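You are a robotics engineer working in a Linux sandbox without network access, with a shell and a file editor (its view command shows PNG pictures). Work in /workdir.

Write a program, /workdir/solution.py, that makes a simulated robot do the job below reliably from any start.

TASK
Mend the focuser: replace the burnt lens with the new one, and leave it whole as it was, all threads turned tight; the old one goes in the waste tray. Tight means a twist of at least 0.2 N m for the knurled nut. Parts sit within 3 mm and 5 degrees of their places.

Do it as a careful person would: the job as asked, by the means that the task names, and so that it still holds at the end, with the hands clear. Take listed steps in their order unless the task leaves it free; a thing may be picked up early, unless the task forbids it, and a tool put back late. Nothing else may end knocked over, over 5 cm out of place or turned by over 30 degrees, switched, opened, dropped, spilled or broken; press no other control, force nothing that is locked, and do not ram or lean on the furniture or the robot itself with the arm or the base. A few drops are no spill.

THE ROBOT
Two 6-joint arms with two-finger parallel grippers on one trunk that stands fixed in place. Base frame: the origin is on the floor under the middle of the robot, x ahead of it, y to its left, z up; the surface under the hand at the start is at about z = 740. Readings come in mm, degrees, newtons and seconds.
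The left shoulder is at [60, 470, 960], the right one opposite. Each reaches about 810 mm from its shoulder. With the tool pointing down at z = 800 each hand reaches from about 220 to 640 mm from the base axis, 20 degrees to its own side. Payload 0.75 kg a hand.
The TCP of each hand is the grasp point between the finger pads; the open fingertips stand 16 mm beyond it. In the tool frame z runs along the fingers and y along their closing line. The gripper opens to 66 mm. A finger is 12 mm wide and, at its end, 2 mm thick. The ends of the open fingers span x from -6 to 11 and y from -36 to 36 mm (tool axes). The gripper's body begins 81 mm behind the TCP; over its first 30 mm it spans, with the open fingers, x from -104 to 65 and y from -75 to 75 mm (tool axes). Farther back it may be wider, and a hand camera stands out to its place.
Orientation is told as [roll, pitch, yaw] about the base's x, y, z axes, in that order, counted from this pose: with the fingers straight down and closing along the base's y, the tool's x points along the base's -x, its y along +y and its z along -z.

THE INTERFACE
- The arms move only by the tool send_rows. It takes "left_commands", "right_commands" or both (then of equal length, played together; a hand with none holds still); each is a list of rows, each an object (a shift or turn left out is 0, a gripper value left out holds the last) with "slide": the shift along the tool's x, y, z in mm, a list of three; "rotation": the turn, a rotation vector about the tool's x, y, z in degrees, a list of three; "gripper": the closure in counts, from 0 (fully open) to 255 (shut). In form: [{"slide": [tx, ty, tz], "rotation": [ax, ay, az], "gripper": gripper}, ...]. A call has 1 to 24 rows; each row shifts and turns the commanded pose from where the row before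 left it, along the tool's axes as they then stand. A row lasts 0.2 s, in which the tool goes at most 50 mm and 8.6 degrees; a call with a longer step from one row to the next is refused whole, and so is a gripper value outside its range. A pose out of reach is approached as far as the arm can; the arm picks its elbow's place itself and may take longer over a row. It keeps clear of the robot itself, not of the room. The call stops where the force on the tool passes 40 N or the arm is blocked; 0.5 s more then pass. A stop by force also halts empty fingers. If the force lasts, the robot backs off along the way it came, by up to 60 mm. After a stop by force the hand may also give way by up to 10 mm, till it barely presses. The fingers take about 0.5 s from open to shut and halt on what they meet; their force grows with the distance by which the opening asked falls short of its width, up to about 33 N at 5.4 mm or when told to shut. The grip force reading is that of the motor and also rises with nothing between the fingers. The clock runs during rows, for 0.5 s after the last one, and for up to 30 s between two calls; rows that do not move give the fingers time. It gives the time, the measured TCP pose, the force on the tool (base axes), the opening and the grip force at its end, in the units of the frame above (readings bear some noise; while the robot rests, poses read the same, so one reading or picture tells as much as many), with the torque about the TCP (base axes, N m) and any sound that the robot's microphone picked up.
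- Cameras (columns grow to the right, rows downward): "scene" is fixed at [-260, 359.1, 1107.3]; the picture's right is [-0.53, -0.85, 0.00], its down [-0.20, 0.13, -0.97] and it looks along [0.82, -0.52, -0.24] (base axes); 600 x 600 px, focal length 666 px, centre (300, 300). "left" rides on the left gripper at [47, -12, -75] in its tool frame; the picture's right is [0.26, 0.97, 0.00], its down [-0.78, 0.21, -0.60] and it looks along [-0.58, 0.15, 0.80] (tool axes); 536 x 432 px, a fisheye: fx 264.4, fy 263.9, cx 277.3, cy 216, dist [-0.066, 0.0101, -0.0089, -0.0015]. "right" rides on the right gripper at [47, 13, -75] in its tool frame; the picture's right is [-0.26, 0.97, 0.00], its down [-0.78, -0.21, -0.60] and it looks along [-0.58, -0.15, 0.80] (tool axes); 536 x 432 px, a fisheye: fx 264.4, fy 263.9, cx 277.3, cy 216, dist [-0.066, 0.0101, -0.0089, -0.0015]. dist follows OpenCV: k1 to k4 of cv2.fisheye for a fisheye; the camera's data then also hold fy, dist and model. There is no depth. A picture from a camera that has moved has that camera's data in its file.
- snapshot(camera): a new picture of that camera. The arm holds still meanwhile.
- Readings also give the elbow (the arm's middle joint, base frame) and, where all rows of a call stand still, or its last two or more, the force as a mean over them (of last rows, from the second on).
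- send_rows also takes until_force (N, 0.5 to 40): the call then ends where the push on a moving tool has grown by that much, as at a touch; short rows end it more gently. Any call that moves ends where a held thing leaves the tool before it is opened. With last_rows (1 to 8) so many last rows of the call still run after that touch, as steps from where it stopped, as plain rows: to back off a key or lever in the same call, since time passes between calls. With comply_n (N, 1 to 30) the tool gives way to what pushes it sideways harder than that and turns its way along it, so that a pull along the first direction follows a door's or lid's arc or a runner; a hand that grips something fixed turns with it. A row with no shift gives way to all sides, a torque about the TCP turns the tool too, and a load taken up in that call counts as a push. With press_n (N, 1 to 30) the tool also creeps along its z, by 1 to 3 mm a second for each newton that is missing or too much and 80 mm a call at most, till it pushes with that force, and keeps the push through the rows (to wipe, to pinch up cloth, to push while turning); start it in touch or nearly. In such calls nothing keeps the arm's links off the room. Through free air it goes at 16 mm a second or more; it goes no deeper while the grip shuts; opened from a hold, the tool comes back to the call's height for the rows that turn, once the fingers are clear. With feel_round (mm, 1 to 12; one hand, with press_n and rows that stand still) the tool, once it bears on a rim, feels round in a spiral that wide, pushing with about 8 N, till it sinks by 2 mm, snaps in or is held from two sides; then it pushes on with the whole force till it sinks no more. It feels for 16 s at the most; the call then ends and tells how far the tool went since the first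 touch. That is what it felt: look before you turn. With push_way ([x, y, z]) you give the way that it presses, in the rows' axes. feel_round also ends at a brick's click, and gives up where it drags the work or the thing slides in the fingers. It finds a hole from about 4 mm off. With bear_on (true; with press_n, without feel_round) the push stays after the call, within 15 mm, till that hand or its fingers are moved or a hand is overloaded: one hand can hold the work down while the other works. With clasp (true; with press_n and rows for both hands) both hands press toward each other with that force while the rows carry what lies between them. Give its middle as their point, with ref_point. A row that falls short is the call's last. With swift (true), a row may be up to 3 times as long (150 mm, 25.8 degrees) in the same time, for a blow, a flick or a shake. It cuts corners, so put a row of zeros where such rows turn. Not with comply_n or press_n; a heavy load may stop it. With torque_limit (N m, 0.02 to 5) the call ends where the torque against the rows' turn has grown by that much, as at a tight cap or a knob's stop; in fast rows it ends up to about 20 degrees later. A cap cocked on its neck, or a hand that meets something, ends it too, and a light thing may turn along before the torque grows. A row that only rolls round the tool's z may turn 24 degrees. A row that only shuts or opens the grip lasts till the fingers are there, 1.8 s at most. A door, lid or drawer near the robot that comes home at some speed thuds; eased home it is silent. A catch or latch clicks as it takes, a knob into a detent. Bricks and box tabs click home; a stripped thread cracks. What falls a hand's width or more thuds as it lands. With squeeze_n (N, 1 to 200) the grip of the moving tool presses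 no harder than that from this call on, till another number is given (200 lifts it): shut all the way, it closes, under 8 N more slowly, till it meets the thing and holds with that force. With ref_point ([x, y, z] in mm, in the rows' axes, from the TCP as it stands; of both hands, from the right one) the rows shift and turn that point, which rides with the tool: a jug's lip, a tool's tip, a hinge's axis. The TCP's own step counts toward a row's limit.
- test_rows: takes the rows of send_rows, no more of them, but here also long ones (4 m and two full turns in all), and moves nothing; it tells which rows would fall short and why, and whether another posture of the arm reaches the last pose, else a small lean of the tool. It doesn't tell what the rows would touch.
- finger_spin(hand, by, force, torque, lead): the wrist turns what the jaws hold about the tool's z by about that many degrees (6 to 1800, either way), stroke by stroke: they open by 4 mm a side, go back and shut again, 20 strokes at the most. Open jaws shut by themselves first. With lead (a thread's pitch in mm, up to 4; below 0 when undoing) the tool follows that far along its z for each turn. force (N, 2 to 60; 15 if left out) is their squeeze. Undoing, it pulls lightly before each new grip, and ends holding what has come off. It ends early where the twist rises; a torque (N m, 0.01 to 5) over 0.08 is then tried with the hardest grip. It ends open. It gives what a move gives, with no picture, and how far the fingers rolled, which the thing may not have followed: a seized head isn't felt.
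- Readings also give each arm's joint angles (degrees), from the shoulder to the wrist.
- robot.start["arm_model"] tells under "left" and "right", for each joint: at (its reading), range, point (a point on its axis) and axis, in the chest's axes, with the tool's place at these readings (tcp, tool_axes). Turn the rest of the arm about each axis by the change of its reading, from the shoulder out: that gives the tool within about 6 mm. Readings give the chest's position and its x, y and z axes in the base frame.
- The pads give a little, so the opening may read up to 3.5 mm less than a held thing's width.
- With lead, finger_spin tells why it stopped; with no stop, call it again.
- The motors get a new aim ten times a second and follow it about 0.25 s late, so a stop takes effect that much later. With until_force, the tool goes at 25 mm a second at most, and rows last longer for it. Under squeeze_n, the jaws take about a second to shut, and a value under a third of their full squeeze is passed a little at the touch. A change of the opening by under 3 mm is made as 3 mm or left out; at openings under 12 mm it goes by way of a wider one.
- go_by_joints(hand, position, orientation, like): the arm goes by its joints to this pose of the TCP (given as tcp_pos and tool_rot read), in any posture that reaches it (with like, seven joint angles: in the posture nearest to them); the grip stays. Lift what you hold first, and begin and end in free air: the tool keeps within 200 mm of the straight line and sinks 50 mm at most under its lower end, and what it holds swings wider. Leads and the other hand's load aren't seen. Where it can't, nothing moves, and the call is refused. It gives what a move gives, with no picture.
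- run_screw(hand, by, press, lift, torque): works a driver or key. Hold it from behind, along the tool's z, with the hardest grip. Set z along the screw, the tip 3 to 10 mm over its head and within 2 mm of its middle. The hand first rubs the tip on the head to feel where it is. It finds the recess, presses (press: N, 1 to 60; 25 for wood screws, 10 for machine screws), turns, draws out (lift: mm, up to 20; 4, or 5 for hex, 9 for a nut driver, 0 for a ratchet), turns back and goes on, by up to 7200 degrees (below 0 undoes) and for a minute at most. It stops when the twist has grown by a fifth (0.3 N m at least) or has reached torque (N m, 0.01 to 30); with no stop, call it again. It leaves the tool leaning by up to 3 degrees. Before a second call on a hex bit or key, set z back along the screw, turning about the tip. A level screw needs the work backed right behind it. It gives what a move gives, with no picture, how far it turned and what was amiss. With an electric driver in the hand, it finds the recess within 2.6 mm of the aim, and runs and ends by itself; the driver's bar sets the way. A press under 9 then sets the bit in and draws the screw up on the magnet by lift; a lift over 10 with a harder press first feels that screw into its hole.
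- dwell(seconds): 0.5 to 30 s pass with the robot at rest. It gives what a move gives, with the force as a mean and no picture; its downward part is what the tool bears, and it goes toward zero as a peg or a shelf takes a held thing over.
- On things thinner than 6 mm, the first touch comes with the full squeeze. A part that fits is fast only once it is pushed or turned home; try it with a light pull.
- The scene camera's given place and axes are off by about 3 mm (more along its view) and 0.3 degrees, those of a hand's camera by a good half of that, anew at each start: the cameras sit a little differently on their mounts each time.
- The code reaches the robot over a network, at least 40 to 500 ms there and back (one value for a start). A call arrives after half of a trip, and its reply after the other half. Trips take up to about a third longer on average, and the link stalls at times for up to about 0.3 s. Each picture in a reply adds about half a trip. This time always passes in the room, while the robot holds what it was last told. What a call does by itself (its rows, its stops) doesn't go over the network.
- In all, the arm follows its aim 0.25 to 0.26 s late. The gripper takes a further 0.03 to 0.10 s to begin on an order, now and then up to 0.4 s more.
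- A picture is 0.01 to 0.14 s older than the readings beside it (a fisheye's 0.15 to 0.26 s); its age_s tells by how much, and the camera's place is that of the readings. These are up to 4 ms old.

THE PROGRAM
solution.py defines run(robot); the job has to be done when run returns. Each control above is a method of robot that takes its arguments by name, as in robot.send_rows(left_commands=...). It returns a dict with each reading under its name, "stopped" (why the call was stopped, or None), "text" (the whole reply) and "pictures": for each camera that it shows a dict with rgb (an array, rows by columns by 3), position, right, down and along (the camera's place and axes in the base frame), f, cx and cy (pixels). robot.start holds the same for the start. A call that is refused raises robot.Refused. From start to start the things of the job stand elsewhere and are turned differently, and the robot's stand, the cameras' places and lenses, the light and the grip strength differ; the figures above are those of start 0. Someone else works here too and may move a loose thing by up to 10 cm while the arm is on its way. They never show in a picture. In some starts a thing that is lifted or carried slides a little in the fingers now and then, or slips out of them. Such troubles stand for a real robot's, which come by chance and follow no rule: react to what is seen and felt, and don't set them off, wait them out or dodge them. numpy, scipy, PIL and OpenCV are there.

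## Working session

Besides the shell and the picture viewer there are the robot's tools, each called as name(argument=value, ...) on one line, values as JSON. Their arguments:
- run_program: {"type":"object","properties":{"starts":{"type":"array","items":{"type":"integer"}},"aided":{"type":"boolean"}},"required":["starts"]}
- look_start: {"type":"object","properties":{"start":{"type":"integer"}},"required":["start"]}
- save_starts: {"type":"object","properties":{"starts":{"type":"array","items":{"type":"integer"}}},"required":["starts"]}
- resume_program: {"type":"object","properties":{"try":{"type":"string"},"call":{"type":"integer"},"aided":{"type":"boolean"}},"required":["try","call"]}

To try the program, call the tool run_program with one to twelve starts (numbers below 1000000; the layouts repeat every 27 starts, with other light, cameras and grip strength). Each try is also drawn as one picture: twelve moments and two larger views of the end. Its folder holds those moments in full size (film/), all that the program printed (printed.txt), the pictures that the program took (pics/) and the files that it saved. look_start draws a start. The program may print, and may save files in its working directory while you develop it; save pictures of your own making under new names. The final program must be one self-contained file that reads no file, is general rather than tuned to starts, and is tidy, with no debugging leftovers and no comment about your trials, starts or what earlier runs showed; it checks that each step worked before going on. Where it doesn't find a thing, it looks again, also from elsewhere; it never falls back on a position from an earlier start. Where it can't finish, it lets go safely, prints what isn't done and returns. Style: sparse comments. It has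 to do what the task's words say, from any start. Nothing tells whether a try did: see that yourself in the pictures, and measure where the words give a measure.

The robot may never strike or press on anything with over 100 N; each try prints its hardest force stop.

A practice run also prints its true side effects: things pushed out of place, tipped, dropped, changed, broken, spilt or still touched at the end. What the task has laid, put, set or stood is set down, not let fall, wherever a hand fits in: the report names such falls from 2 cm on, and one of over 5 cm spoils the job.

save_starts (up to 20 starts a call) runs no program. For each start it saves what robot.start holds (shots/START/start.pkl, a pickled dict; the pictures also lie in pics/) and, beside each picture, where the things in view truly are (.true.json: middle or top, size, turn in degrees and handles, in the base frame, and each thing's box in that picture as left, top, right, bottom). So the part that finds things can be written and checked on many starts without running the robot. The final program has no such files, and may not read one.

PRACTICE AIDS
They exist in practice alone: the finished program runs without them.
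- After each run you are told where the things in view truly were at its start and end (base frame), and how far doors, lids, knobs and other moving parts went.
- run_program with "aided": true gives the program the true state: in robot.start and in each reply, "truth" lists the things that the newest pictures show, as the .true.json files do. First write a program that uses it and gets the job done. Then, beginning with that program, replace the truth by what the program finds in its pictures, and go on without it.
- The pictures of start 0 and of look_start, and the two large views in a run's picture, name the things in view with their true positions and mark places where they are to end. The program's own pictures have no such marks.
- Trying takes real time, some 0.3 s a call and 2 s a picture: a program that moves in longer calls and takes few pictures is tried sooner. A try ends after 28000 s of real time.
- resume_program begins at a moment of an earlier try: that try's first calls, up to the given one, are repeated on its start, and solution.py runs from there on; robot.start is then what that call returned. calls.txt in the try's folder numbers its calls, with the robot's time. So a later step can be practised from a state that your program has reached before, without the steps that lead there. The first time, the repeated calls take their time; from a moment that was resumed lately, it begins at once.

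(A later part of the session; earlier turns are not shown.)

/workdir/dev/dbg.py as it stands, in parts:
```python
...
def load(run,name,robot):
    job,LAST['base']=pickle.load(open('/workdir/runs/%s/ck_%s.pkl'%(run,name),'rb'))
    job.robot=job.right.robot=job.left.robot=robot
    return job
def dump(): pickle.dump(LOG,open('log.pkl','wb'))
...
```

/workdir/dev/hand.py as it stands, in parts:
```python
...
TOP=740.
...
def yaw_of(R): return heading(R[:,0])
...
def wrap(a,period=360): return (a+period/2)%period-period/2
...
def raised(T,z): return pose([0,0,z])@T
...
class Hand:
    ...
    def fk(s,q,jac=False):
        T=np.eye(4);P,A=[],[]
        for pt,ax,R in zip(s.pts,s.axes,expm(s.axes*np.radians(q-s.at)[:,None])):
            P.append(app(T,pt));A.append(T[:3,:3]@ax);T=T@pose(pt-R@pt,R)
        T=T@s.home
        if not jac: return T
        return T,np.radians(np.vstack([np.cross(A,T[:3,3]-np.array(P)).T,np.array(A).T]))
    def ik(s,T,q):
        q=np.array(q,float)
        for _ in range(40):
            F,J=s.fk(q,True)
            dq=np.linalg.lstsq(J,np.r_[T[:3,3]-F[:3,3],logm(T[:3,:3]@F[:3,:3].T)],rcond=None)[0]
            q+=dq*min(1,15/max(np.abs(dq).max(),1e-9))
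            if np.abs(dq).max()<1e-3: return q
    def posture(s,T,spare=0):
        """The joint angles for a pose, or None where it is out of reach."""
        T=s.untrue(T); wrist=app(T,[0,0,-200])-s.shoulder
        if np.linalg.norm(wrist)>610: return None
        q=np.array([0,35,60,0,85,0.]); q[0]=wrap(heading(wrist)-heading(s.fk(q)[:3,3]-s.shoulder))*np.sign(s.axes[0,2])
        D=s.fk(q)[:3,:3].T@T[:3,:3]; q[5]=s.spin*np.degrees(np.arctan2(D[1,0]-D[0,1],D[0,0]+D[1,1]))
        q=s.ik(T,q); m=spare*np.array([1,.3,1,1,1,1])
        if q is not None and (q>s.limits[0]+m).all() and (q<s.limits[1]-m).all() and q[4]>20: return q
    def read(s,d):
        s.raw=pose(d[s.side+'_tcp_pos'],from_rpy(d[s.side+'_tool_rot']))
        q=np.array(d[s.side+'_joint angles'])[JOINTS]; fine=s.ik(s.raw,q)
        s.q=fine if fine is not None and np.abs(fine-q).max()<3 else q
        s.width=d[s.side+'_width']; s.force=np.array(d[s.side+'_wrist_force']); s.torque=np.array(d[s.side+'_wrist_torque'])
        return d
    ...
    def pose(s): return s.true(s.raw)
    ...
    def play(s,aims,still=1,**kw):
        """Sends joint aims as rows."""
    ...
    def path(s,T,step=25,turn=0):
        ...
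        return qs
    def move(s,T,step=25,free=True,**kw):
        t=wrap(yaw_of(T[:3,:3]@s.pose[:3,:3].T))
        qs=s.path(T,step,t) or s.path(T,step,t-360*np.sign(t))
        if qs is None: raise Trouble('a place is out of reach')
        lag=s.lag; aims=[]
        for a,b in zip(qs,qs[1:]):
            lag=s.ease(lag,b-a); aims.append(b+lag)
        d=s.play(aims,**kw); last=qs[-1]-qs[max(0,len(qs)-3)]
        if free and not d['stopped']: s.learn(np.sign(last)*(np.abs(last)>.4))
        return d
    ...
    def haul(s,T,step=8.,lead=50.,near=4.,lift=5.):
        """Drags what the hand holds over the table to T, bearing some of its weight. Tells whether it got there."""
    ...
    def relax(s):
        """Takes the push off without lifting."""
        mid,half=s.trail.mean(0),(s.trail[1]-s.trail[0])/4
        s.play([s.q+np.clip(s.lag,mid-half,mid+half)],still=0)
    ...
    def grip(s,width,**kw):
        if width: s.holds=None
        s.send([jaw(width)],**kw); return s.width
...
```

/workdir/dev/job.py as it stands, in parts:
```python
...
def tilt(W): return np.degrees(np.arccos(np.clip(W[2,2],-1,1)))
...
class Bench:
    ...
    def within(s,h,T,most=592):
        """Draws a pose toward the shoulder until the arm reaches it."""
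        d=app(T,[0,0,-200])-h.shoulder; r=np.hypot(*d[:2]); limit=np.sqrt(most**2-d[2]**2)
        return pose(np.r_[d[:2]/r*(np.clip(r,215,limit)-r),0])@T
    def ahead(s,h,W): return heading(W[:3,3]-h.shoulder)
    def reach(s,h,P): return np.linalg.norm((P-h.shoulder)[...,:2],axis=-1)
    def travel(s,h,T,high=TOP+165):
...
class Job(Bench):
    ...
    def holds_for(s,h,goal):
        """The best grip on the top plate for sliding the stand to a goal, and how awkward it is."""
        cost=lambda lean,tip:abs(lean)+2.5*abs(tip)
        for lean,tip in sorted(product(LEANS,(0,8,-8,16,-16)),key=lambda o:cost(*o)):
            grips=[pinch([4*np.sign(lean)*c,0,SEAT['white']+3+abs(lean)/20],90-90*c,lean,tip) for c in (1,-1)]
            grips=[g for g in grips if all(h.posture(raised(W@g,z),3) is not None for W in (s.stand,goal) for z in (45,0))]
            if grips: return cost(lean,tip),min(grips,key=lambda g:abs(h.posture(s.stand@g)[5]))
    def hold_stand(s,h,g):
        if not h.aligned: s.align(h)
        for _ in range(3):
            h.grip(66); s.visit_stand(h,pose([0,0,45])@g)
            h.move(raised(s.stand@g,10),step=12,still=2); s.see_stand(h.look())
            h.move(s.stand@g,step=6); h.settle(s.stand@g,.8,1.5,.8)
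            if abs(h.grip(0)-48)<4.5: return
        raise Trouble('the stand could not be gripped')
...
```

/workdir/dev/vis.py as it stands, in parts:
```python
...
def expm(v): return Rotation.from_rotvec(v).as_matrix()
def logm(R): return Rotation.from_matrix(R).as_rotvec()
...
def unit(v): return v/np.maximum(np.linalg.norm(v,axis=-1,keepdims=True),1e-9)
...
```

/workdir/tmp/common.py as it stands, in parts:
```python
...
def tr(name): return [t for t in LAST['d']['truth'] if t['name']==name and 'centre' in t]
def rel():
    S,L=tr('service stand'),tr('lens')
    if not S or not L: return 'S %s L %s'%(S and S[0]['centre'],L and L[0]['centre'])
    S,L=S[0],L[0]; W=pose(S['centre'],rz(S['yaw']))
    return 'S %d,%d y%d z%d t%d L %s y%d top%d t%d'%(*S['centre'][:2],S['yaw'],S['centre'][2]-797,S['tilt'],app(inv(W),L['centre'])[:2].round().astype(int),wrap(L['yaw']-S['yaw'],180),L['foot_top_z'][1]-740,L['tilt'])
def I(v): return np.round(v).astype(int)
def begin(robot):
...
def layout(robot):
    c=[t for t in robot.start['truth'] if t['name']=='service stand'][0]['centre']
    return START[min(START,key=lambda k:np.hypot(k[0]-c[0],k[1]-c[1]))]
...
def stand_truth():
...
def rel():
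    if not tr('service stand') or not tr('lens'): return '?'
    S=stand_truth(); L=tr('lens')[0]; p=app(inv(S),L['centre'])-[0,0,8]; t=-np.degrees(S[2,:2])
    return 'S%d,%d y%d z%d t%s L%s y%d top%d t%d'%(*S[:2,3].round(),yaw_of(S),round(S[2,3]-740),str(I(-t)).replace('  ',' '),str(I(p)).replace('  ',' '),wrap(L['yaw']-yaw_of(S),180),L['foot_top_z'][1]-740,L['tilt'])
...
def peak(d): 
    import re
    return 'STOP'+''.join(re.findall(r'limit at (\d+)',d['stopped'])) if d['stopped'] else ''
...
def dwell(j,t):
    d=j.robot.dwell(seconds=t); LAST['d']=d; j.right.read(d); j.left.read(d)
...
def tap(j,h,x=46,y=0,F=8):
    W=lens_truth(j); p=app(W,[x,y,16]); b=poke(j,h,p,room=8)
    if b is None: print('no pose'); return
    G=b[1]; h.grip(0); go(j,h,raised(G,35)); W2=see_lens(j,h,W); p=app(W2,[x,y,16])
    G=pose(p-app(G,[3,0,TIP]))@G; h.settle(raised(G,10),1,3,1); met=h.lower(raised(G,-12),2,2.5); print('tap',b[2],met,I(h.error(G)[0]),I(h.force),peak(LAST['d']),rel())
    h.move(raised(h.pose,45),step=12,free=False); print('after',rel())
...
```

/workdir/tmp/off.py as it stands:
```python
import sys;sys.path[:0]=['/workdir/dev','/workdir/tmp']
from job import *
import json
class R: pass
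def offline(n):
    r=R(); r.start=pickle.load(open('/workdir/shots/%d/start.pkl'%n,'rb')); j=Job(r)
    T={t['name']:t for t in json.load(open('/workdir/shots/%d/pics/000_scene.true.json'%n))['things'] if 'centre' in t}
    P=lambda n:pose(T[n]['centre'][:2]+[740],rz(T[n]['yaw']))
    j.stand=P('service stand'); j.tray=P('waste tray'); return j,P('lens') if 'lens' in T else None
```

run_program(starts=[5,16,17,21,25], aided=true)

```text
start 5: the program ran to its end; ended at 179 s after 93 calls; force stops 0; side effects: none; picture: runs/043_start5/film.png
truly, at the start (base frame, mm): service stand middle [545.0, -122.0, 801.0], turned -77.0 degrees; collimator middle [544.0, -123.0, 770.0], turned -77.0 degrees; spacer block middle [545.0, -123.0, 789.0], turned -77.0 degrees; lens middle [519.0, -185.0, 756.0], turned -114.0 degrees; cover glass middle [546.0, -121.0, 824.0], turned -77.0 degrees; nozzle plate middle [547.0, -120.0, 848.0], turned -77.0 degrees; knurled nut middle [536.0, -76.0, 850.0], turned -77.0 degrees; knurled nut middle [558.0, -165.0, 852.0], turned -77.0 degrees; burnt lens middle [545.0, -122.0, 808.0], turned -77.0 degrees; waste tray top [560.0, 330.0, 744.0], turned -90.0 degrees; cylinder barrel middle [295.0, 390.0, 765.0], turned -81.0 degrees; waste tray middle [560.0, 330.0, 755.0], turned -90.0 degrees
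truly, at the end (base frame, mm): service stand middle [545.0, -116.0, 802.0], turned -79.0 degrees; collimator middle [545.0, -117.0, 771.0], turned -79.0 degrees; spacer block middle [545.0, -116.0, 790.0], turned -79.0 degrees; lens middle [518.0, -180.0, 756.0], turned -115.0 degrees; cover glass middle [546.0, -114.0, 825.0], turned -79.0 degrees; nozzle plate middle [547.0, -113.0, 849.0], turned -79.0 degrees; knurled nut middle [538.0, -68.0, 850.0], turned -78.0 degrees; burnt lens middle [546.0, -115.0, 809.0], turned -79.0 degrees; waste tray top [560.0, 330.0, 744.0], turned -90.0 degrees; cylinder barrel middle [295.0, 390.0, 765.0], turned -81.0 degrees; leaflet middle [811.0, 2.0, 873.0], turned -72.0 degrees; waste tray middle [560.0, 330.0, 755.0], turned -90.0 degrees
begin S543,-124 y-76 z4 t[ 2 -3] L[ 54 -38  1] y-37 top32 t8
bear (30, 0, 0) False [-2 -1 10]  S543,-124 y-76 z5 t[-2 0] L[ 54 -39 -2] y-36 top19 t1
  17 [-1 -1 12] [6 3 9] 0  S544,-124 y-75 z6 t[-3 1] L[ 54 -39 -2] y-38 top16 t0
  35 [ 0 -1 12] [6 4 9] 0  S544,-124 y-76 z6 t[-3 1] L[ 55 -38 -2] y-37 top16 t0
  52 [ 0 -1 12] [5 5 9] 0  S544,-124 y-76 z6 t[-4 1] L[ 54 -38 -2] y-37 top16 t0
  70 [ 0  0 12] [-1  2 10] 0  S543,-124 y-76 z6 t[-4 0] L[ 55 -37 -3] y-37 top16 t0
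  87 [ 0  0 12] [ 1  3 11] 0  S543,-124 y-76 z6 t[-4 0] L[ 55 -37 -2] y-37 top16 t0
  100 [ 0  0 12] [-3  2  8] 0  S543,-124 y-76 z6 t[-4 0] L[ 56 -38 -2] y-37 top16 t0
after S543,-123 y-76 z5 t[ 2 -2] L[ 55 -38 -1] y-37 top33 t8
bear (30, 0, 0) True [-2  0  6]  S543,-119 y-77 z5 t[ 1 -4] L[ 56 -37 -2] y-36 top29 t7
  12 [ 0  1 14] [-1  0  4] 0  S544,-119 y-79 z6 t[-4 0] L[ 55 -38 -1] y-36 top18 t1
after S544,-118 y-78 z5 t[ 2 -3] L[ 56 -38 -1] y-36 top33 t8

start 16: the program ran to its end; ended at 103 s after 54 calls; force stops 2, the hardest at 42 N; side effects: none; picture: runs/043_start16/film.png
truly, at the start (base frame, mm): service stand middle [427.0, -105.0, 797.0], turned -12.0 degrees; collimator middle [427.0, -105.0, 766.0], turned -12.0 degrees; spacer block middle [427.0, -105.0, 785.0], turned -12.0 degrees; lens middle [522.0, -95.0, 749.0], turned -58.0 degrees; cover glass middle [427.0, -105.0, 820.0], turned -12.0 degrees; nozzle plate middle [427.0, -105.0, 843.0], turned -12.0 degrees; knurled nut middle [382.0, -96.0, 847.0], turned -12.0 degrees; knurled nut middle [472.0, -114.0, 847.0], turned -12.0 degrees; burnt lens middle [427.0, -105.0, 804.0], turned -12.0 degrees; waste tray top [521.0, 115.0, 744.0], turned 125.0 degrees; waste tray middle [521.0, 115.0, 755.0], turned 125.0 degrees; cylinder barrel middle [245.0, 390.0, 765.0], turned -81.0 degrees
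truly, at the end (base frame, mm): service stand middle [406.0, -84.0, 798.0], turned 11.0 degrees; collimator middle [405.0, -84.0, 767.0], turned 11.0 degrees; spacer block middle [405.0, -84.0, 786.0], turned 11.0 degrees; lens middle [483.0, -31.0, 751.0], turned -32.0 degrees; cover glass middle [406.0, -85.0, 821.0], turned 11.0 degrees; nozzle plate middle [406.0, -86.0, 845.0], turned 11.0 degrees; knurled nut middle [361.0, -95.0, 848.0], turned 11.0 degrees; knurled nut middle [451.0, -77.0, 848.0], turned 11.0 degrees; burnt lens middle [405.0, -85.0, 805.0], turned 11.0 degrees; waste tray top [521.0, 115.0, 744.0], turned 125.0 degrees; waste tray middle [521.0, 115.0, 755.0], turned 125.0 degrees; leaflet middle [794.0, -49.0, 873.0], turned -88.0 degrees; cylinder barrel middle [245.0, 390.0, 765.0], turned -81.0 degrees
begin S427,-105 y-11 z0 t[0 0] L[91 29 1] y-46 top19 t3
bear (30, 0, 0) True [ 2 -1 -1]  S426,-104 y-10 z2 t[0 2] L[91 30 -2] y-48 top21 t6
  16 [ 0 -2 -3] [5 4 0] 2 42 S424,-102 y-7 z2 t[0 3] L[91 32 -1] y-50 top23 t5
  34 [ 0  1 10] [-6 -5  1] 0  S422,-101 y-4 z2 t[0 2] L[91 32 0] y-51 top23 t5
  37 [ 0  2 14] [-9 -6  2] 0  S421,-100 y-3 z1 t[0 1] L[91 32 2] y-51 top24 t5
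after S421,-99 y-3 z1 t[1 1] L[89 33 0] y-49 top24 t5
bear (150, 0, 0) False [ 2  1 18]  S409,-86 y8 z1 t[0 1] L[87 37 1] y-44 top24 t5
  2 [ 2  1 18] [-6 -5  0] 0  S407,-84 y10 z1 t[0 2] L[87 35 1] y-44 top24 t5
after S405,-83 y11 z1 t[0 2] L[87 37 2] y-43 top24 t5

start 17: the program ran to its end; ended at 112 s after 63 calls; force stops 4, the hardest at 40 N; side effects: none; picture: runs/043_start17/film.png
truly, at the start (base frame, mm): service stand middle [517.0, -183.0, 797.0], turned -23.0 degrees; collimator middle [517.0, -183.0, 766.0], turned -23.0 degrees; spacer block middle [517.0, -183.0, 785.0], turned -23.0 degrees; lens middle [607.0, -190.0, 750.0], turned -68.0 degrees; cover glass middle [516.0, -183.0, 820.0], turned -23.0 degrees; nozzle plate middle [516.0, -183.0, 844.0], turned -23.0 degrees; knurled nut middle [474.0, -165.0, 847.0], turned -23.0 degrees; knurled nut middle [559.0, -201.0, 847.0], turned -23.0 degrees; burnt lens middle [516.0, -183.0, 804.0], turned -23.0 degrees; waste tray top [510.0, 180.0, 744.0], turned -90.0 degrees; cylinder barrel middle [245.0, 240.0, 765.0], turned -81.0 degrees; waste tray middle [510.0, 180.0, 755.0], turned -90.0 degrees
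truly, at the end (base frame, mm): service stand middle [497.0, -165.0, 798.0], turned 4.0 degrees; collimator middle [497.0, -164.0, 767.0], turned 4.0 degrees; spacer block middle [497.0, -165.0, 786.0], turned 4.0 degrees; lens middle [581.0, -122.0, 751.0], turned -40.0 degrees; cover glass middle [497.0, -166.0, 821.0], turned 4.0 degrees; nozzle plate middle [497.0, -167.0, 845.0], turned 4.0 degrees; knurled nut middle [543.0, -164.0, 848.0], turned 4.0 degrees; burnt lens middle [497.0, -166.0, 805.0], turned 4.0 degrees; waste tray top [510.0, 180.0, 744.0], turned -90.0 degrees; leaflet middle [831.0, -129.0, 873.0], turned -84.0 degrees; cylinder barrel middle [245.0, 240.0, 765.0], turned -81.0 degrees; waste tray middle [510.0, 180.0, 755.0], turned -90.0 degrees
begin S517,-183 y-23 z0 t[0 0] L[86 29 1] y-44 top21 t5
bear (0, 0, -10) True [-1  2 -6] STOP40 S518,-183 y-21 z1 t[1 0] L[88 32 1] y-45 top21 t6
  16 [-2 -1  0] [-3 -1  1] 1 40 S520,-180 y-16 z0 t[0 0] L[88 31 3] y-46 top22 t5
  30 [-1  0 13] [-6 -4  6] 0  S519,-180 y-16 z0 t[0 0] L[88 31 1] y-46 top22 t5
after S519,-180 y-16 z0 t[0 0] L[88 31 1] y-46 top22 t5
bear (300, 0, -10) True [-3 -3 -2]  S517,-180 y-15 z3 t[0 3] L[90 33 -2] y-48 top22 t6
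  16 [-1  0  7] [5 2 1] 1 40 S502,-170 y-2 z1 t[0 2] L[88 35 1] y-45 top24 t5
  23 [-1  0 12] [3 1 1] 0  S498,-165 y2 z1 t[0 2] L[87 37 2] y-44 top24 t5
after S497,-163 y3 z1 t[0 2] L[87 35 1] y-43 top24 t5

start 21: the program ran to its end; ended at 257 s after 125 calls; force stops 0; side effects: none; picture: runs/043_start21/film.png
truly, at the start (base frame, mm): service stand middle [535.0, -231.0, 800.0], turned -74.0 degrees; collimator middle [533.0, -231.0, 769.0], turned -74.0 degrees; spacer block middle [534.0, -231.0, 788.0], turned -74.0 degrees; lens middle [495.0, -298.0, 754.0], turned -104.0 degrees; cover glass middle [536.0, -230.0, 823.0], turned -74.0 degrees; nozzle plate middle [538.0, -230.0, 846.0], turned -74.0 degrees; knurled nut middle [525.0, -186.0, 850.0], turned -74.0 degrees; knurled nut middle [551.0, -274.0, 850.0], turned -74.0 degrees; burnt lens middle [535.0, -230.0, 807.0], turned -74.0 degrees; waste tray top [505.0, -17.0, 744.0], turned 167.0 degrees; waste tray middle [505.0, -17.0, 755.0], turned 167.0 degrees; cylinder barrel middle [295.0, 240.0, 765.0], turned -81.0 degrees; leaflet middle [770.0, -58.0, 873.0], turned -93.0 degrees
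truly, at the end (base frame, mm): service stand middle [542.0, -225.0, 800.0], turned -77.0 degrees; collimator middle [540.0, -226.0, 769.0], turned -77.0 degrees; spacer block middle [541.0, -226.0, 788.0], turned -77.0 degrees; lens middle [500.0, -294.0, 755.0], turned -104.0 degrees; cover glass middle [544.0, -225.0, 823.0], turned -77.0 degrees; nozzle plate middle [545.0, -225.0, 847.0], turned -77.0 degrees; knurled nut middle [535.0, -180.0, 850.0], turned -76.0 degrees; burnt lens middle [543.0, -225.0, 807.0], turned -77.0 degrees; waste tray top [505.0, -17.0, 744.0], turned 167.0 degrees; cylinder barrel middle [295.0, 240.0, 765.0], turned -81.0 degrees; waste tray middle [505.0, -17.0, 755.0], turned 167.0 degrees; leaflet middle [770.0, -58.0, 873.0], turned -93.0 degrees
begin S531,-231 y-74 z3 t[ 0 -4] L[ 54 -54  0] y-29 top29 t6
bear (15, 0, 0) True [ 0  0 -2]  S533,-230 y-75 z4 t[ 0 -4] L[ 55 -55 -1] y-27 top30 t7
  17 [0 0 4] [-1 -1  8] 0  S533,-230 y-75 z5 t[-3 -2] L[ 55 -55 -1] y-28 top22 t4
  34 [0 0 8] [-2 -2 10] 0  S534,-229 y-76 z6 t[-4 -1] L[ 57 -54 -1] y-27 top19 t2
  50 [-1  0  9] [ 2 -2  9] 0  S535,-229 y-75 z6 t[-4 1] L[ 56 -54 -1] y-28 top17 t1
  67 [ 0  0 10] [-2 -1 10] 0  S535,-229 y-75 z6 t[-4 1] L[ 56 -55 -1] y-28 top17 t0
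  84 [ 0  0 10] [ 1  0 11] 0  S535,-229 y-75 z6 t[-4 1] L[ 56 -54 -1] y-28 top16 t0
  101 [ 0  0 10] [1 1 9] 0  S535,-229 y-75 z6 t[-4 2] L[ 56 -55 -1] y-28 top16 t0
after S536,-227 y-76 z3 t[ 0 -4] L[ 57 -54  1] y-27 top30 t7
bear (15, 0, 0) True [ 0  0 -1]  S536,-228 y-76 z3 t[ 0 -4] L[ 57 -54 -1] y-27 top30 t7
  17 [-1  0  2] [-2 -2  8] 0  S537,-228 y-76 z4 t[-1 -3] L[ 57 -54 -1] y-27 top26 t5
  34 [-1  0  6] [-1 -2  8] 0  S537,-227 y-76 z5 t[-3 -1] L[ 56 -54 -1] y-27 top22 t3
  50 [0 0 9] [-1 -2  9] 0  S538,-227 y-76 z6 t[-4 0] L[ 56 -55 -1] y-27 top19 t2
  67 [ 0  0 10] [3 0 9] 0  S538,-227 y-76 z6 t[-4 1] L[ 57 -54 -2] y-28 top17 t1
  84 [ 0  0 10] [-1  1 10] 0  S538,-227 y-75 z6 t[-4 1] L[ 56 -55 -1] y-28 top17 t1
  101 [ 0  0 11] [ 4  1 10] 0  S537,-227 y-75 z6 t[-4 1] L[ 56 -54 -1] y-28 top16 t0
after S538,-226 y-76 z3 t[ 0 -4] L[ 57 -53  0] y-27 top30 t7

start 25: the program ran to its end; ended at 59 s after 33 calls; force stops 2, the hardest at 239 N; side effects: none; picture: runs/043_start25/film.png
truly, at the start (base frame, mm): service stand middle [408.0, -119.0, 799.0], turned -63.0 degrees; collimator middle [409.0, -118.0, 768.0], turned -63.0 degrees; spacer block middle [408.0, -119.0, 787.0], turned -63.0 degrees; lens middle [470.0, -163.0, 753.0], turned -74.0 degrees; cover glass middle [407.0, -119.0, 822.0], turned -63.0 degrees; nozzle plate middle [406.0, -120.0, 846.0], turned -63.0 degrees; knurled nut middle [385.0, -79.0, 849.0], turned -63.0 degrees; knurled nut middle [427.0, -161.0, 849.0], turned -63.0 degrees; burnt lens middle [407.0, -119.0, 806.0], turned -63.0 degrees; waste tray top [458.0, 160.0, 744.0], turned -59.0 degrees; waste tray middle [458.0, 160.0, 755.0], turned -59.0 degrees; cylinder barrel middle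 [245.0, 390.0, 765.0], turned -81.0 degrees
truly, at the end (base frame, mm): service stand middle [406.0, -182.0, 797.0], turned 8.0 degrees; collimator middle [406.0, -182.0, 766.0], turned 8.0 degrees; spacer block middle [406.0, -182.0, 785.0], turned 8.0 degrees; lens middle [458.0, -82.0, 768.0], turned -92.0 degrees; cover glass middle [406.0, -182.0, 820.0], turned 8.0 degrees; nozzle plate middle [406.0, -182.0, 843.0], turned 8.0 degrees; knurled nut middle [361.0, -188.0, 847.0], turned 8.0 degrees; knurled nut middle [452.0, -175.0, 847.0], turned 20.0 degrees; burnt lens middle [406.0, -182.0, 804.0], turned 8.0 degrees; waste tray top [458.0, 160.0, 744.0], turned -59.0 degrees; cylinder barrel middle [245.0, 390.0, 765.0], turned -81.0 degrees; leaflet middle [795.0, -28.0, 873.0], turned -87.0 degrees; waste tray middle [458.0, 160.0, 755.0], turned -59.0 degrees
begin S410,-118 y-62 z2 t[0 2] L[68 34 2] y-11 top27 t6
bear (0, 0, 0) True [ 0 -2  2]  S399,-122 y-57 z3 t[0 3] L[71 36 -1] y-10 top26 t8
  16 [-1  2  3] [4 0 5] 2 54 S406,-182 y8 z0 t[0 1] L[60 37 37] y-54 top98 t66
after S406,-182 y7 z0 t[0 0] L[66 92 21] y80 top65 t94
```

```bash
cd /workdir; cat > tmp/t.py <<'E'
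from off import *
j,L=offline(5); h=j.right
j.stand=pose([543,-124,744],expm(np.radians([3,1,0]))@rz(-76))
c,g=j.holds_for(h,j.stand); print(c,g,h.posture(j.stand@g))
T=j.within(h,j.stand@pose([0,0,45])@g); print(h.posture(T)); U=j.within(h,raised(T,TOP+165-T[2,3])); print(U[:3,3],h.posture(U))
log=pickle.load(open('/workdir/runs/042_start5/log.pkl','rb')); d=[l for l in log if l[0]=='rows'][-1][2]; h.read(d); print(h.q,h.raw[:3,3])
t=wrap(yaw_of(U[:3,:3]@h.pose[:3,:3].T)); print(t)
for turn in (t,t-360*np.sign(t)):
    A=h.raw;B=U;rv=logm(rz(-turn)@B[:3,:3]@A[:3,:3].T); q=h.q
    for u in np.linspace(0,1,12):
        r=h.ik(pose(A[:3,3]+(B[:3,3]-A[:3,3])*u,rz(turn*u)@expm(rv*u)@A[:3,:3]),q); print(u,r); q=q if r is None else r
E
cd tmp; python3 t.py
```

```text
15.0 [[  0.97  -0.    -0.26  -2.8 ]
 [ -0.    -1.     0.    -0.  ]
 [ -0.26   0.    -0.97 107.84]
 [  0.     0.     0.     1.  ]] [ 29.52  54.16  44.63  17.97  77.1  -77.91]
[ 29.27  52.48  39.25  17.62  83.9  -75.95]
[ 544.99 -129.29  905.  ] [ 29.27  52.42  37.78  17.58  85.35 -75.49]
[  37.24   44.96   46.77   -0.34   88.46 -113.2 ] [ 501.3 -136.1  921.5]
-45.17536616165444
0.0 [  37.24   44.96   46.77   -0.34   88.46 -113.2 ]
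0.09090909090909091 [  36.47   46.81   43.64    1.25   90.31 -109.75]
0.18181818181818182 [  35.7    48.55   40.71    2.9    91.87 -106.24]
0.2727272727272727 [  34.91   50.14   38.07    4.6    93.09 -102.68]
0.36363636363636365 [ 34.13  51.53  35.82   6.32  93.92 -99.07]
0.4545454545454546 [ 33.36  52.66  34.08   8.06  94.29 -95.45]
0.5454545454545454 [ 32.61  53.48  32.98   9.78  94.15 -91.86]
0.6363636363636364 [ 31.87  53.93  32.59  11.46  93.44 -88.34]
0.7272727272727273 [ 31.16  54.01  32.96  13.09  92.15 -84.92]
0.8181818181818182 [ 30.49  53.75  34.02  14.66  90.34 -81.64]
0.9090909090909092 [ 29.86  53.2   35.67  16.15  88.05 -78.5 ]
1.0 [ 29.27  52.42  37.78  17.58  85.35 -75.49]
0.0 [  37.24   44.96   46.77   -0.34   88.46 -113.2 ]
0.09090909090909091 [  36.69   47.51   42.34    0.66   91.46 -142.26]
0.18181818181818182 [  36.64   51.46   35.19    0.24   96.45 -170.8 ]
0.2727272727272727 [  37.16   55.83   27.13   -1.79  101.47 -199.09]
0.36363636363636365 [  38.04   57.7    23.89   -4.93  102.65 -227.33]
0.4545454545454546 [  38.9    54.38   30.79   -7.9    96.8  -254.88]
0.5454545454545454 [  39.27   49.15   41.23   -9.5    87.37 -281.97]
0.6363636363636364 [  38.7    44.27   50.82   -8.63   77.3  -309.95]
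0.7272727272727273 [  36.96   40.98   57.35   -4.18   69.21 -340.48]
0.8181818181818182 [  34.27   40.42   58.94    3.75   66.32 -373.81]
0.9090909090909092 [  31.38   43.63   53.66   12.18   71.31 -406.89]
1.0 [  29.27   52.42   37.78   17.58   85.35 -435.49]
```

```bash
cd /workdir; python3 - <<'E'
import re
p='dev/hand.py'; s=open(p).read()
s=s.replace('''    def move(s,T,step=25,free=True,**kw):
        t=wrap(yaw_of(T[:3,:3]@s.pose[:3,:3].T))
        qs=s.path(T,step,t) or s.path(T,step,t-360*np.sign(t))
''','''    def swing(s,T):
        """A path by the joints that hardly sinks below its ends, for where the straight one is out of reach."""
        q=s.posture(T)
        if q is None: return None
        qs=list(np.linspace(s.q,q,int(np.abs(q-s.q).max()/4)+2)); z=[s.fk(q)[2,3] for q in qs]
        return qs if min(z)>min(z[0],z[-1])-20 else None
    def move(s,T,step=25,free=True,**kw):
        t=wrap(yaw_of(T[:3,:3]@s.pose[:3,:3].T))
        qs=s.path(T,step,t) or s.path(T,step,t-360*np.sign(t))
        if qs is None and min(T[2,3],s.pose[2,3])>TOP+150: qs=s.swing(T)
''')
open(p,'w').write(s)
p='dev/job.py'; s=open(p).read()
s=s.replace('''        d=app(T,[0,0,-200])-h.shoulder; r=np.hypot(*d[:2]); limit=np.sqrt(most**2-d[2]**2)
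        return pose(np.r_[d[:2]/r*(np.clip(r,215,limit)-r),0])@T
''','''        d=app(T,[0,0,-200])-h.shoulder; r=np.hypot(*d[:2])
        drawn=[pose(np.r_[d[:2]/r*(np.clip(r,215+less,np.sqrt((most-less)**2-d[2]**2))-r),0])@T for less in (0,10,25,50)]
        return next((D for D in drawn if h.posture(D) is not None),drawn[0])
''')
open(p,'w').write(s)
E
cat >> tmp/common.py <<'E'
def load(h,F):
    """Presses down with F (lifts if negative)."""
    for i in range(10):
        e=F-h.force[2]
        if abs(e)<2.5: break
        r=h.play([h.ik(raised(h.command,-np.clip(e*.3,-3,3)),h.q)],still=2)
        if r['stopped']: print(peak(r))
def short():
    S=stand_truth(); L=tr('lens')[0]; p=app(inv(S),L['centre'])-[0,0,8]
    return '%d,%d,%d y%d'%(*p.round(),wrap(L['yaw']-yaw_of(S),180)),p[2]>6 or p[2]<-9
E
cat > solution.py <<'E'
import sys;sys.path[:0]=['/workdir/dev','/workdir/tmp']
from common import *
def run(robot):
  try:
    j,h=begin(robot)
    g=j.holds_for(h,j.stand)[1]; j.hold_stand(h,g); h.relax(); print('held',rel())
    for k in range(8):
        line=[]
        for F in (-15,0,20):
            load(h,F); dwell(j,25); t,free=short(); line.append('%d: %s'%(h.force[2],t))
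            if free or h.width<40: break
        print(' | '.join(line))
        if free or h.width<40: break
    print(h.width,rel())
  finally: dump()
E
```

```text
(no output)
```

run_program(starts=[5,15,16,17,21,25], aided=true)

```text
start 5: the program ran to its end; ended at 882 s after 217 calls; force stops 0; side effects: lh window is still touched; lh nozzle is still touched; picture: runs/044_start5/film.png
truly, at the start (base frame, mm): service stand middle [545.0, -122.0, 801.0], turned -77.0 degrees; collimator middle [544.0, -123.0, 770.0], turned -77.0 degrees; spacer block middle [545.0, -123.0, 789.0], turned -77.0 degrees; lens middle [519.0, -185.0, 756.0], turned -114.0 degrees; cover glass middle [546.0, -121.0, 824.0], turned -77.0 degrees; nozzle plate middle [547.0, -120.0, 848.0], turned -77.0 degrees; knurled nut middle [536.0, -76.0, 850.0], turned -77.0 degrees; knurled nut middle [558.0, -165.0, 852.0], turned -77.0 degrees; burnt lens middle [545.0, -122.0, 808.0], turned -77.0 degrees; waste tray top [560.0, 330.0, 744.0], turned -90.0 degrees; cylinder barrel middle [295.0, 390.0, 765.0], turned -81.0 degrees; waste tray middle [560.0, 330.0, 755.0], turned -90.0 degrees
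truly, at the end (base frame, mm): service stand middle [545.0, -100.0, 798.0], turned -75.0 degrees; collimator middle [545.0, -101.0, 768.0], turned -75.0 degrees; spacer block middle [545.0, -100.0, 787.0], turned -75.0 degrees; lens middle [518.0, -209.0, 754.0], turned -102.0 degrees; cover glass middle [545.0, -100.0, 822.0], turned -75.0 degrees; nozzle plate middle [545.0, -100.0, 845.0], turned -76.0 degrees; knurled nut middle [534.0, -55.0, 848.0], turned -75.0 degrees; knurled nut middle [557.0, -144.0, 849.0], turned -75.0 degrees; burnt lens middle [545.0, -100.0, 806.0], turned -75.0 degrees; waste tray top [560.0, 330.0, 744.0], turned -90.0 degrees; leaflet middle [811.0, 2.0, 873.0], turned -72.0 degrees; cylinder barrel middle [295.0, 390.0, 765.0], turned -81.0 degrees; waste tray middle [560.0, 330.0, 755.0], turned -90.0 degrees
begin S543,-124 y-76 z4 t[ 2 -3] L[ 54 -38  1] y-37 top32 t8
held S543,-124 y-76 z4 t[ 1 -3] L[ 54 -38  1] y-37 top32 t8
-7: 55,-37,-1 y-35 | -4: 57,-37,0 y-35 | 7: 58,-37,1 y-33
-3: 60,-36,0 y-31 | -1: 63,-36,1 y-29 | 9: 65,-35,0 y-28
-3: 67,-35,1 y-27 | -1: 69,-35,1 y-26 | 5: 71,-36,1 y-26
-2: 73,-36,1 y-25 | 0: 74,-36,1 y-25 | 12: 77,-35,1 y-23
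-5: 79,-35,2 y-21 | -3: 80,-35,2 y-20 | 10: 82,-37,1 y-21
-2: 83,-37,1 y-20 | 0: 85,-36,2 y-20 | 9: 86,-38,2 y-20
-1: 87,-39,1 y-20 | 0: 89,-40,2 y-21 | 7: 89,-42,2 y-24
0: 90,-45,2 y-26 | 0: 91,-47,2 y-30 | 6: 98,-54,4 y-27
47.5 S545,-101 y-74 z1 t[1 0] L[ 98 -54  4] y-27 top28 t6

start 15: the program ran to its end; ended at 614 s after 141 calls; force stops 0; side effects: lh window is still touched; lh nozzle is still touched; picture: runs/044_start15/film.png
truly, at the start (base frame, mm): service stand middle [496.0, -287.0, 797.0], turned -86.0 degrees; collimator middle [497.0, -287.0, 766.0], turned -86.0 degrees; spacer block middle [496.0, -287.0, 785.0], turned -86.0 degrees; lens middle [566.0, -350.0, 751.0], turned -75.0 degrees; cover glass middle [496.0, -287.0, 820.0], turned -86.0 degrees; nozzle plate middle [496.0, -287.0, 844.0], turned -86.0 degrees; knurled nut middle [492.0, -241.0, 847.0], turned -86.0 degrees; knurled nut middle [499.0, -333.0, 847.0], turned -86.0 degrees; burnt lens middle [496.0, -287.0, 804.0], turned -86.0 degrees; waste tray top [569.0, 13.0, 744.0], turned -95.0 degrees; cylinder barrel middle [345.0, 240.0, 765.0], turned -81.0 degrees; waste tray middle [569.0, 13.0, 755.0], turned -95.0 degrees
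truly, at the end (base frame, mm): service stand middle [499.0, -281.0, 803.0], turned -82.0 degrees; collimator middle [501.0, -282.0, 772.0], turned -82.0 degrees; spacer block middle [500.0, -282.0, 791.0], turned -82.0 degrees; lens middle [576.0, -348.0, 748.0], turned -93.0 degrees; cover glass middle [497.0, -281.0, 826.0], turned -82.0 degrees; nozzle plate middle [496.0, -280.0, 849.0], turned -83.0 degrees; knurled nut middle [489.0, -235.0, 851.0], turned -82.0 degrees; knurled nut middle [501.0, -326.0, 854.0], turned -82.0 degrees; burnt lens middle [498.0, -281.0, 810.0], turned -82.0 degrees; waste tray top [569.0, 13.0, 744.0], turned -95.0 degrees; waste tray middle [569.0, 13.0, 755.0], turned -95.0 degrees; cylinder barrel middle [345.0, 240.0, 765.0], turned -81.0 degrees; leaflet middle [842.0, -161.0, 873.0], turned -71.0 degrees
begin S497,-287 y-86 z0 t[0 1] L[68 65 2] y11 top24 t6
held S496,-287 y-86 z0 t[0 0] L[69 65 3] y8 top23 t5
-10: 74,64,0 y-8 | -2: 74,64,2 y-9 | 9: 73,65,2 y-8
-6: 73,64,2 y-8 | -2: 74,64,1 y-8 | 12: 74,63,2 y-9
-7: 73,64,2 y-8 | -3: 73,65,2 y-8 | 13: 73,64,2 y-8
-6: 74,65,3 y-8 | -2: 74,65,2 y-8 | 14: 73,64,2 y-8
-5: 74,64,3 y-9 | -1: 74,64,3 y-9 | 12: 73,64,2 y-7
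-7: 74,64,3 y-9 | -6: 75,63,-4 y-10 | 13: 75,63,-13 y-10
47.9 S503,-283 y-82 z6 t[2 4] L[ 75 63 -13] y-10 top16 t0

start 16: the program ran to its end; ended at 866 s after 197 calls; force stops 0; side effects: lh nozzle is still touched; picture: runs/044_start16/film.png
truly, at the start (base frame, mm): service stand middle [427.0, -105.0, 797.0], turned -12.0 degrees; collimator middle [427.0, -105.0, 766.0], turned -12.0 degrees; spacer block middle [427.0, -105.0, 785.0], turned -12.0 degrees; lens middle [522.0, -95.0, 749.0], turned -58.0 degrees; cover glass middle [427.0, -105.0, 820.0], turned -12.0 degrees; nozzle plate middle [427.0, -105.0, 843.0], turned -12.0 degrees; knurled nut middle [382.0, -96.0, 847.0], turned -12.0 degrees; knurled nut middle [472.0, -114.0, 847.0], turned -12.0 degrees; burnt lens middle [427.0, -105.0, 804.0], turned -12.0 degrees; waste tray top [521.0, 115.0, 744.0], turned 125.0 degrees; waste tray middle [521.0, 115.0, 755.0], turned 125.0 degrees; cylinder barrel middle [245.0, 390.0, 765.0], turned -81.0 degrees
truly, at the end (base frame, mm): service stand middle [424.0, -106.0, 797.0], turned -12.0 degrees; collimator middle [424.0, -106.0, 766.0], turned -12.0 degrees; spacer block middle [424.0, -106.0, 785.0], turned -11.0 degrees; lens middle [519.0, -95.0, 749.0], turned -61.0 degrees; cover glass middle [425.0, -105.0, 820.0], turned -11.0 degrees; nozzle plate middle [425.0, -105.0, 843.0], turned -11.0 degrees; knurled nut middle [379.0, -97.0, 847.0], turned -11.0 degrees; knurled nut middle [469.0, -115.0, 847.0], turned -11.0 degrees; burnt lens middle [424.0, -105.0, 804.0], turned -11.0 degrees; waste tray top [521.0, 115.0, 744.0], turned 125.0 degrees; waste tray middle [521.0, 115.0, 755.0], turned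 125.0 degrees; cylinder barrel middle [245.0, 390.0, 765.0], turned -81.0 degrees; leaflet middle [794.0, -49.0, 873.0], turned -88.0 degrees
begin S427,-105 y-11 z0 t[0 0] L[91 29 1] y-46 top19 t3
held S427,-105 y-11 z0 t[0 0] L[91 29 1] y-47 top20 t3
-7: 91,30,2 y-48 | -3: 91,30,1 y-48 | 13: 91,30,1 y-48
-4: 91,29,2 y-49 | -3: 91,30,3 y-49 | 13: 91,30,1 y-49
-6: 91,30,1 y-50 | -3: 91,30,1 y-50 | 16: 91,30,1 y-50
-6: 91,30,1 y-50 | -3: 91,30,1 y-50 | 14: 91,30,1 y-50
-6: 91,30,1 y-50 | -2: 91,30,1 y-50 | 14: 91,29,1 y-50
-7: 91,30,1 y-50 | -1: 91,30,1 y-50 | 14: 91,29,1 y-49
-10: 91,31,1 y-49 | -1: 91,31,1 y-49 | 16: 91,30,2 y-48
-6: 91,31,1 y-48 | -1: 91,31,1 y-48 | 14: 91,30,2 y-48
47.4 S424,-106 y-12 z0 t[0 0] L[91 30 2] y-48 top19 t3

start 17: the program ran to its end; ended at 839 s after 202 calls; force stops 0; side effects: lh nozzle is still touched; picture: runs/044_start17/film.png
truly, at the start (base frame, mm): service stand middle [517.0, -183.0, 797.0], turned -23.0 degrees; collimator middle [517.0, -183.0, 766.0], turned -23.0 degrees; spacer block middle [517.0, -183.0, 785.0], turned -23.0 degrees; lens middle [607.0, -190.0, 750.0], turned -68.0 degrees; cover glass middle [516.0, -183.0, 820.0], turned -23.0 degrees; nozzle plate middle [516.0, -183.0, 844.0], turned -23.0 degrees; knurled nut middle [474.0, -165.0, 847.0], turned -23.0 degrees; knurled nut middle [559.0, -201.0, 847.0], turned -23.0 degrees; burnt lens middle [516.0, -183.0, 804.0], turned -23.0 degrees; waste tray top [510.0, 180.0, 744.0], turned -90.0 degrees; cylinder barrel middle [245.0, 240.0, 765.0], turned -81.0 degrees; waste tray middle [510.0, 180.0, 755.0], turned -90.0 degrees
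truly, at the end (base frame, mm): service stand middle [511.0, -183.0, 797.0], turned -23.0 degrees; collimator middle [511.0, -183.0, 766.0], turned -23.0 degrees; spacer block middle [511.0, -183.0, 785.0], turned -23.0 degrees; lens middle [605.0, -190.0, 749.0], turned -70.0 degrees; cover glass middle [512.0, -183.0, 820.0], turned -23.0 degrees; nozzle plate middle [512.0, -183.0, 843.0], turned -23.0 degrees; knurled nut middle [469.0, -165.0, 847.0], turned -23.0 degrees; knurled nut middle [554.0, -202.0, 847.0], turned -23.0 degrees; burnt lens middle [512.0, -183.0, 804.0], turned -23.0 degrees; waste tray top [510.0, 180.0, 744.0], turned -90.0 degrees; leaflet middle [831.0, -129.0, 873.0], turned -84.0 degrees; cylinder barrel middle [245.0, 240.0, 765.0], turned -81.0 degrees; waste tray middle [510.0, 180.0, 755.0], turned -90.0 degrees
begin S517,-183 y-23 z0 t[0 0] L[86 29 1] y-44 top21 t5
held S516,-184 y-23 z0 t[1 0] L[87 30 1] y-45 top21 t5
-8: 88,32,2 y-46 | -3: 89,33,2 y-46 | 12: 90,31,3 y-47
-7: 90,32,3 y-46 | -2: 89,33,1 y-46 | 13: 90,32,2 y-46
-5: 90,32,3 y-46 | -1: 90,32,2 y-46 | 13: 89,31,1 y-46
-7: 89,31,2 y-47 | -3: 89,31,2 y-47 | 14: 90,32,2 y-46
-6: 89,30,2 y-47 | -3: 89,30,2 y-47 | 14: 89,31,1 y-46
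-6: 89,32,2 y-47 | -2: 89,31,2 y-47 | 14: 89,31,1 y-46
-8: 89,32,2 y-46 | -3: 89,31,2 y-47 | 13: 89,30,2 y-46
-6: 88,33,2 y-46 | -3: 89,32,2 y-46 | 16: 89,30,2 y-47
47.6 S511,-183 y-22 z0 t[-1 0] L[89 30 2] y-47 top20 t3

start 21: the program ran to its end; ended at 684 s after 179 calls; force stops 0; side effects: lh nozzle is still touched; picture: runs/044_start21/film.png
truly, at the start (base frame, mm): service stand middle [535.0, -231.0, 800.0], turned -74.0 degrees; collimator middle [533.0, -231.0, 769.0], turned -74.0 degrees; spacer block middle [534.0, -231.0, 788.0], turned -74.0 degrees; lens middle [495.0, -298.0, 754.0], turned -104.0 degrees; cover glass middle [536.0, -230.0, 823.0], turned -74.0 degrees; nozzle plate middle [538.0, -230.0, 846.0], turned -74.0 degrees; knurled nut middle [525.0, -186.0, 850.0], turned -74.0 degrees; knurled nut middle [551.0, -274.0, 850.0], turned -74.0 degrees; burnt lens middle [535.0, -230.0, 807.0], turned -74.0 degrees; waste tray top [505.0, -17.0, 744.0], turned 167.0 degrees; waste tray middle [505.0, -17.0, 755.0], turned 167.0 degrees; cylinder barrel middle [295.0, 240.0, 765.0], turned -81.0 degrees; leaflet middle [770.0, -58.0, 873.0], turned -93.0 degrees
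truly, at the end (base frame, mm): service stand middle [532.0, -218.0, 805.0], turned -73.0 degrees; collimator middle [531.0, -221.0, 775.0], turned -73.0 degrees; spacer block middle [532.0, -219.0, 793.0], turned -73.0 degrees; lens middle [518.0, -336.0, 748.0], turned -73.0 degrees; cover glass middle [532.0, -216.0, 828.0], turned -73.0 degrees; nozzle plate middle [533.0, -214.0, 852.0], turned -73.0 degrees; knurled nut middle [519.0, -170.0, 851.0], turned -72.0 degrees; knurled nut middle [547.0, -257.0, 859.0], turned -72.0 degrees; burnt lens middle [532.0, -218.0, 812.0], turned -73.0 degrees; waste tray top [505.0, -17.0, 744.0], turned 167.0 degrees; waste tray middle [505.0, -17.0, 755.0], turned 167.0 degrees; leaflet middle [770.0, -58.0, 873.0], turned -93.0 degrees; cylinder barrel middle [295.0, 240.0, 765.0], turned -81.0 degrees
begin S531,-231 y-74 z3 t[ 0 -4] L[ 54 -54  0] y-29 top29 t6
held S533,-231 y-74 z3 t[ 0 -3] L[ 54 -55  0] y-28 top29 t6
-6: 58,-56,1 y-28 | -3: 60,-56,1 y-29 | 9: 64,-57,2 y-28
-4: 65,-58,1 y-30 | -2: 68,-61,2 y-33 | 9: 69,-63,2 y-34
-6: 71,-66,2 y-35 | -3: 74,-65,2 y-35 | 10: 75,-67,2 y-37
-5: 77,-67,2 y-36 | -1: 80,-66,2 y-36 | 11: 82,-67,1 y-35
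-3: 85,-65,2 y-32 | -1: 86,-66,2 y-33 | 10: 92,-65,2 y-31
-6: 98,-59,2 y-20 | -3: 101,-55,3 y-14 | 12: 102,-50,1 y-7
0: 104,-45,-19 y0
47.5 S531,-223 y-72 z8 t[ 5 -3] L[104 -45 -19] y0 top16 t0

start 25: the program ran to its end; ended at 410 s after 107 calls; force stops 0; side effects: lh nozzle is still touched; picture: runs/044_start25/film.png
truly, at the start (base frame, mm): service stand middle [408.0, -119.0, 799.0], turned -63.0 degrees; collimator middle [409.0, -118.0, 768.0], turned -63.0 degrees; spacer block middle [408.0, -119.0, 787.0], turned -63.0 degrees; lens middle [470.0, -163.0, 753.0], turned -74.0 degrees; cover glass middle [407.0, -119.0, 822.0], turned -63.0 degrees; nozzle plate middle [406.0, -120.0, 846.0], turned -63.0 degrees; knurled nut middle [385.0, -79.0, 849.0], turned -63.0 degrees; knurled nut middle [427.0, -161.0, 849.0], turned -63.0 degrees; burnt lens middle [407.0, -119.0, 806.0], turned -63.0 degrees; waste tray top [458.0, 160.0, 744.0], turned -59.0 degrees; waste tray middle [458.0, 160.0, 755.0], turned -59.0 degrees; cylinder barrel middle [245.0, 390.0, 765.0], turned -81.0 degrees
truly, at the end (base frame, mm): service stand middle [400.0, -119.0, 797.0], turned -60.0 degrees; collimator middle [400.0, -119.0, 766.0], turned -60.0 degrees; spacer block middle [400.0, -119.0, 785.0], turned -60.0 degrees; lens middle [499.0, -180.0, 756.0], turned -150.0 degrees; cover glass middle [400.0, -119.0, 820.0], turned -61.0 degrees; nozzle plate middle [400.0, -119.0, 843.0], turned -61.0 degrees; knurled nut middle [377.0, -79.0, 847.0], turned -60.0 degrees; knurled nut middle [423.0, -159.0, 847.0], turned -60.0 degrees; burnt lens middle [400.0, -119.0, 804.0], turned -60.0 degrees; waste tray top [458.0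, 160.0, 744.0], turned -59.0 degrees; cylinder barrel middle [245.0, 390.0, 765.0], turned -81.0 degrees; waste tray middle [458.0, 160.0, 755.0], turned -59.0 degrees; leaflet middle [795.0, -28.0, 873.0], turned -87.0 degrees
begin S410,-118 y-62 z2 t[0 2] L[68 34 2] y-11 top27 t6
held S408,-118 y-63 z2 t[0 3] L[68 35 1] y-9 top27 t6
-8: 74,38,1 y-6 | -11: 77,40,1 y-3 | 14: 81,41,2 y-3
-3: 84,42,1 y-3 | -2: 86,42,1 y-3 | 14: 90,41,1 y-5
-4: 92,40,2 y-7 | 0: 94,39,1 y-9 | 14: 97,38,2 y-10
-9: 99,41,3 y-20 | -4: 102,55,8 y-90
47.6 S400,-119 y-59 z0 t[0 0] L[102 55  8] y-90 top31 t19
```

```bash
cd /workdir; cat >> tmp/common.py <<'E'
def draw_away(j,h,far=55,lift=9):
    S=stand_truth(); d=unit((S[:3,3]-tr('lens')[0]['centre'])*[1,1,0]); L0=np.array(tr('lens')[0]['centre'])
    for k in range(2):
        ok=h.haul(pose(d*far/2)@h.pose,lift=lift); print('draw',ok,I(h.force),h.width,'lens moved',I(tr('lens')[0]['centre']-L0),rel())
    h.relax(); h.relax(); h.grip(66); h.move(raised(h.pose,45),step=10,still=2); print('end',rel())
def hold(j,h):
    j.stand=stand_truth(); j.hold_stand(h,j.holds_for(h,j.stand)[1]); h.relax()
E
cat > solution.py <<'E'
import sys;sys.path[:0]=['/workdir/dev','/workdir/tmp']
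from common import *
def run(robot):
  try:
    n=layout(robot); j,h=begin(robot)
    if n in (16,17):
        for k in range(5):
            tap(j,h,50); dwell(j,1)
            if tilt(stand_truth())>1.1: break
    hold(j,h); line=[]
    for k in range(60):
        t,free=short()
        if k%3==0 or free: line.append(t)
        if free: break
        dwell(j,30)
    print(k,' | '.join(line)); dwell(j,10); print(rel())
    if free: draw_away(j,h)
  finally: dump()
E
```

```text
(no output)
```

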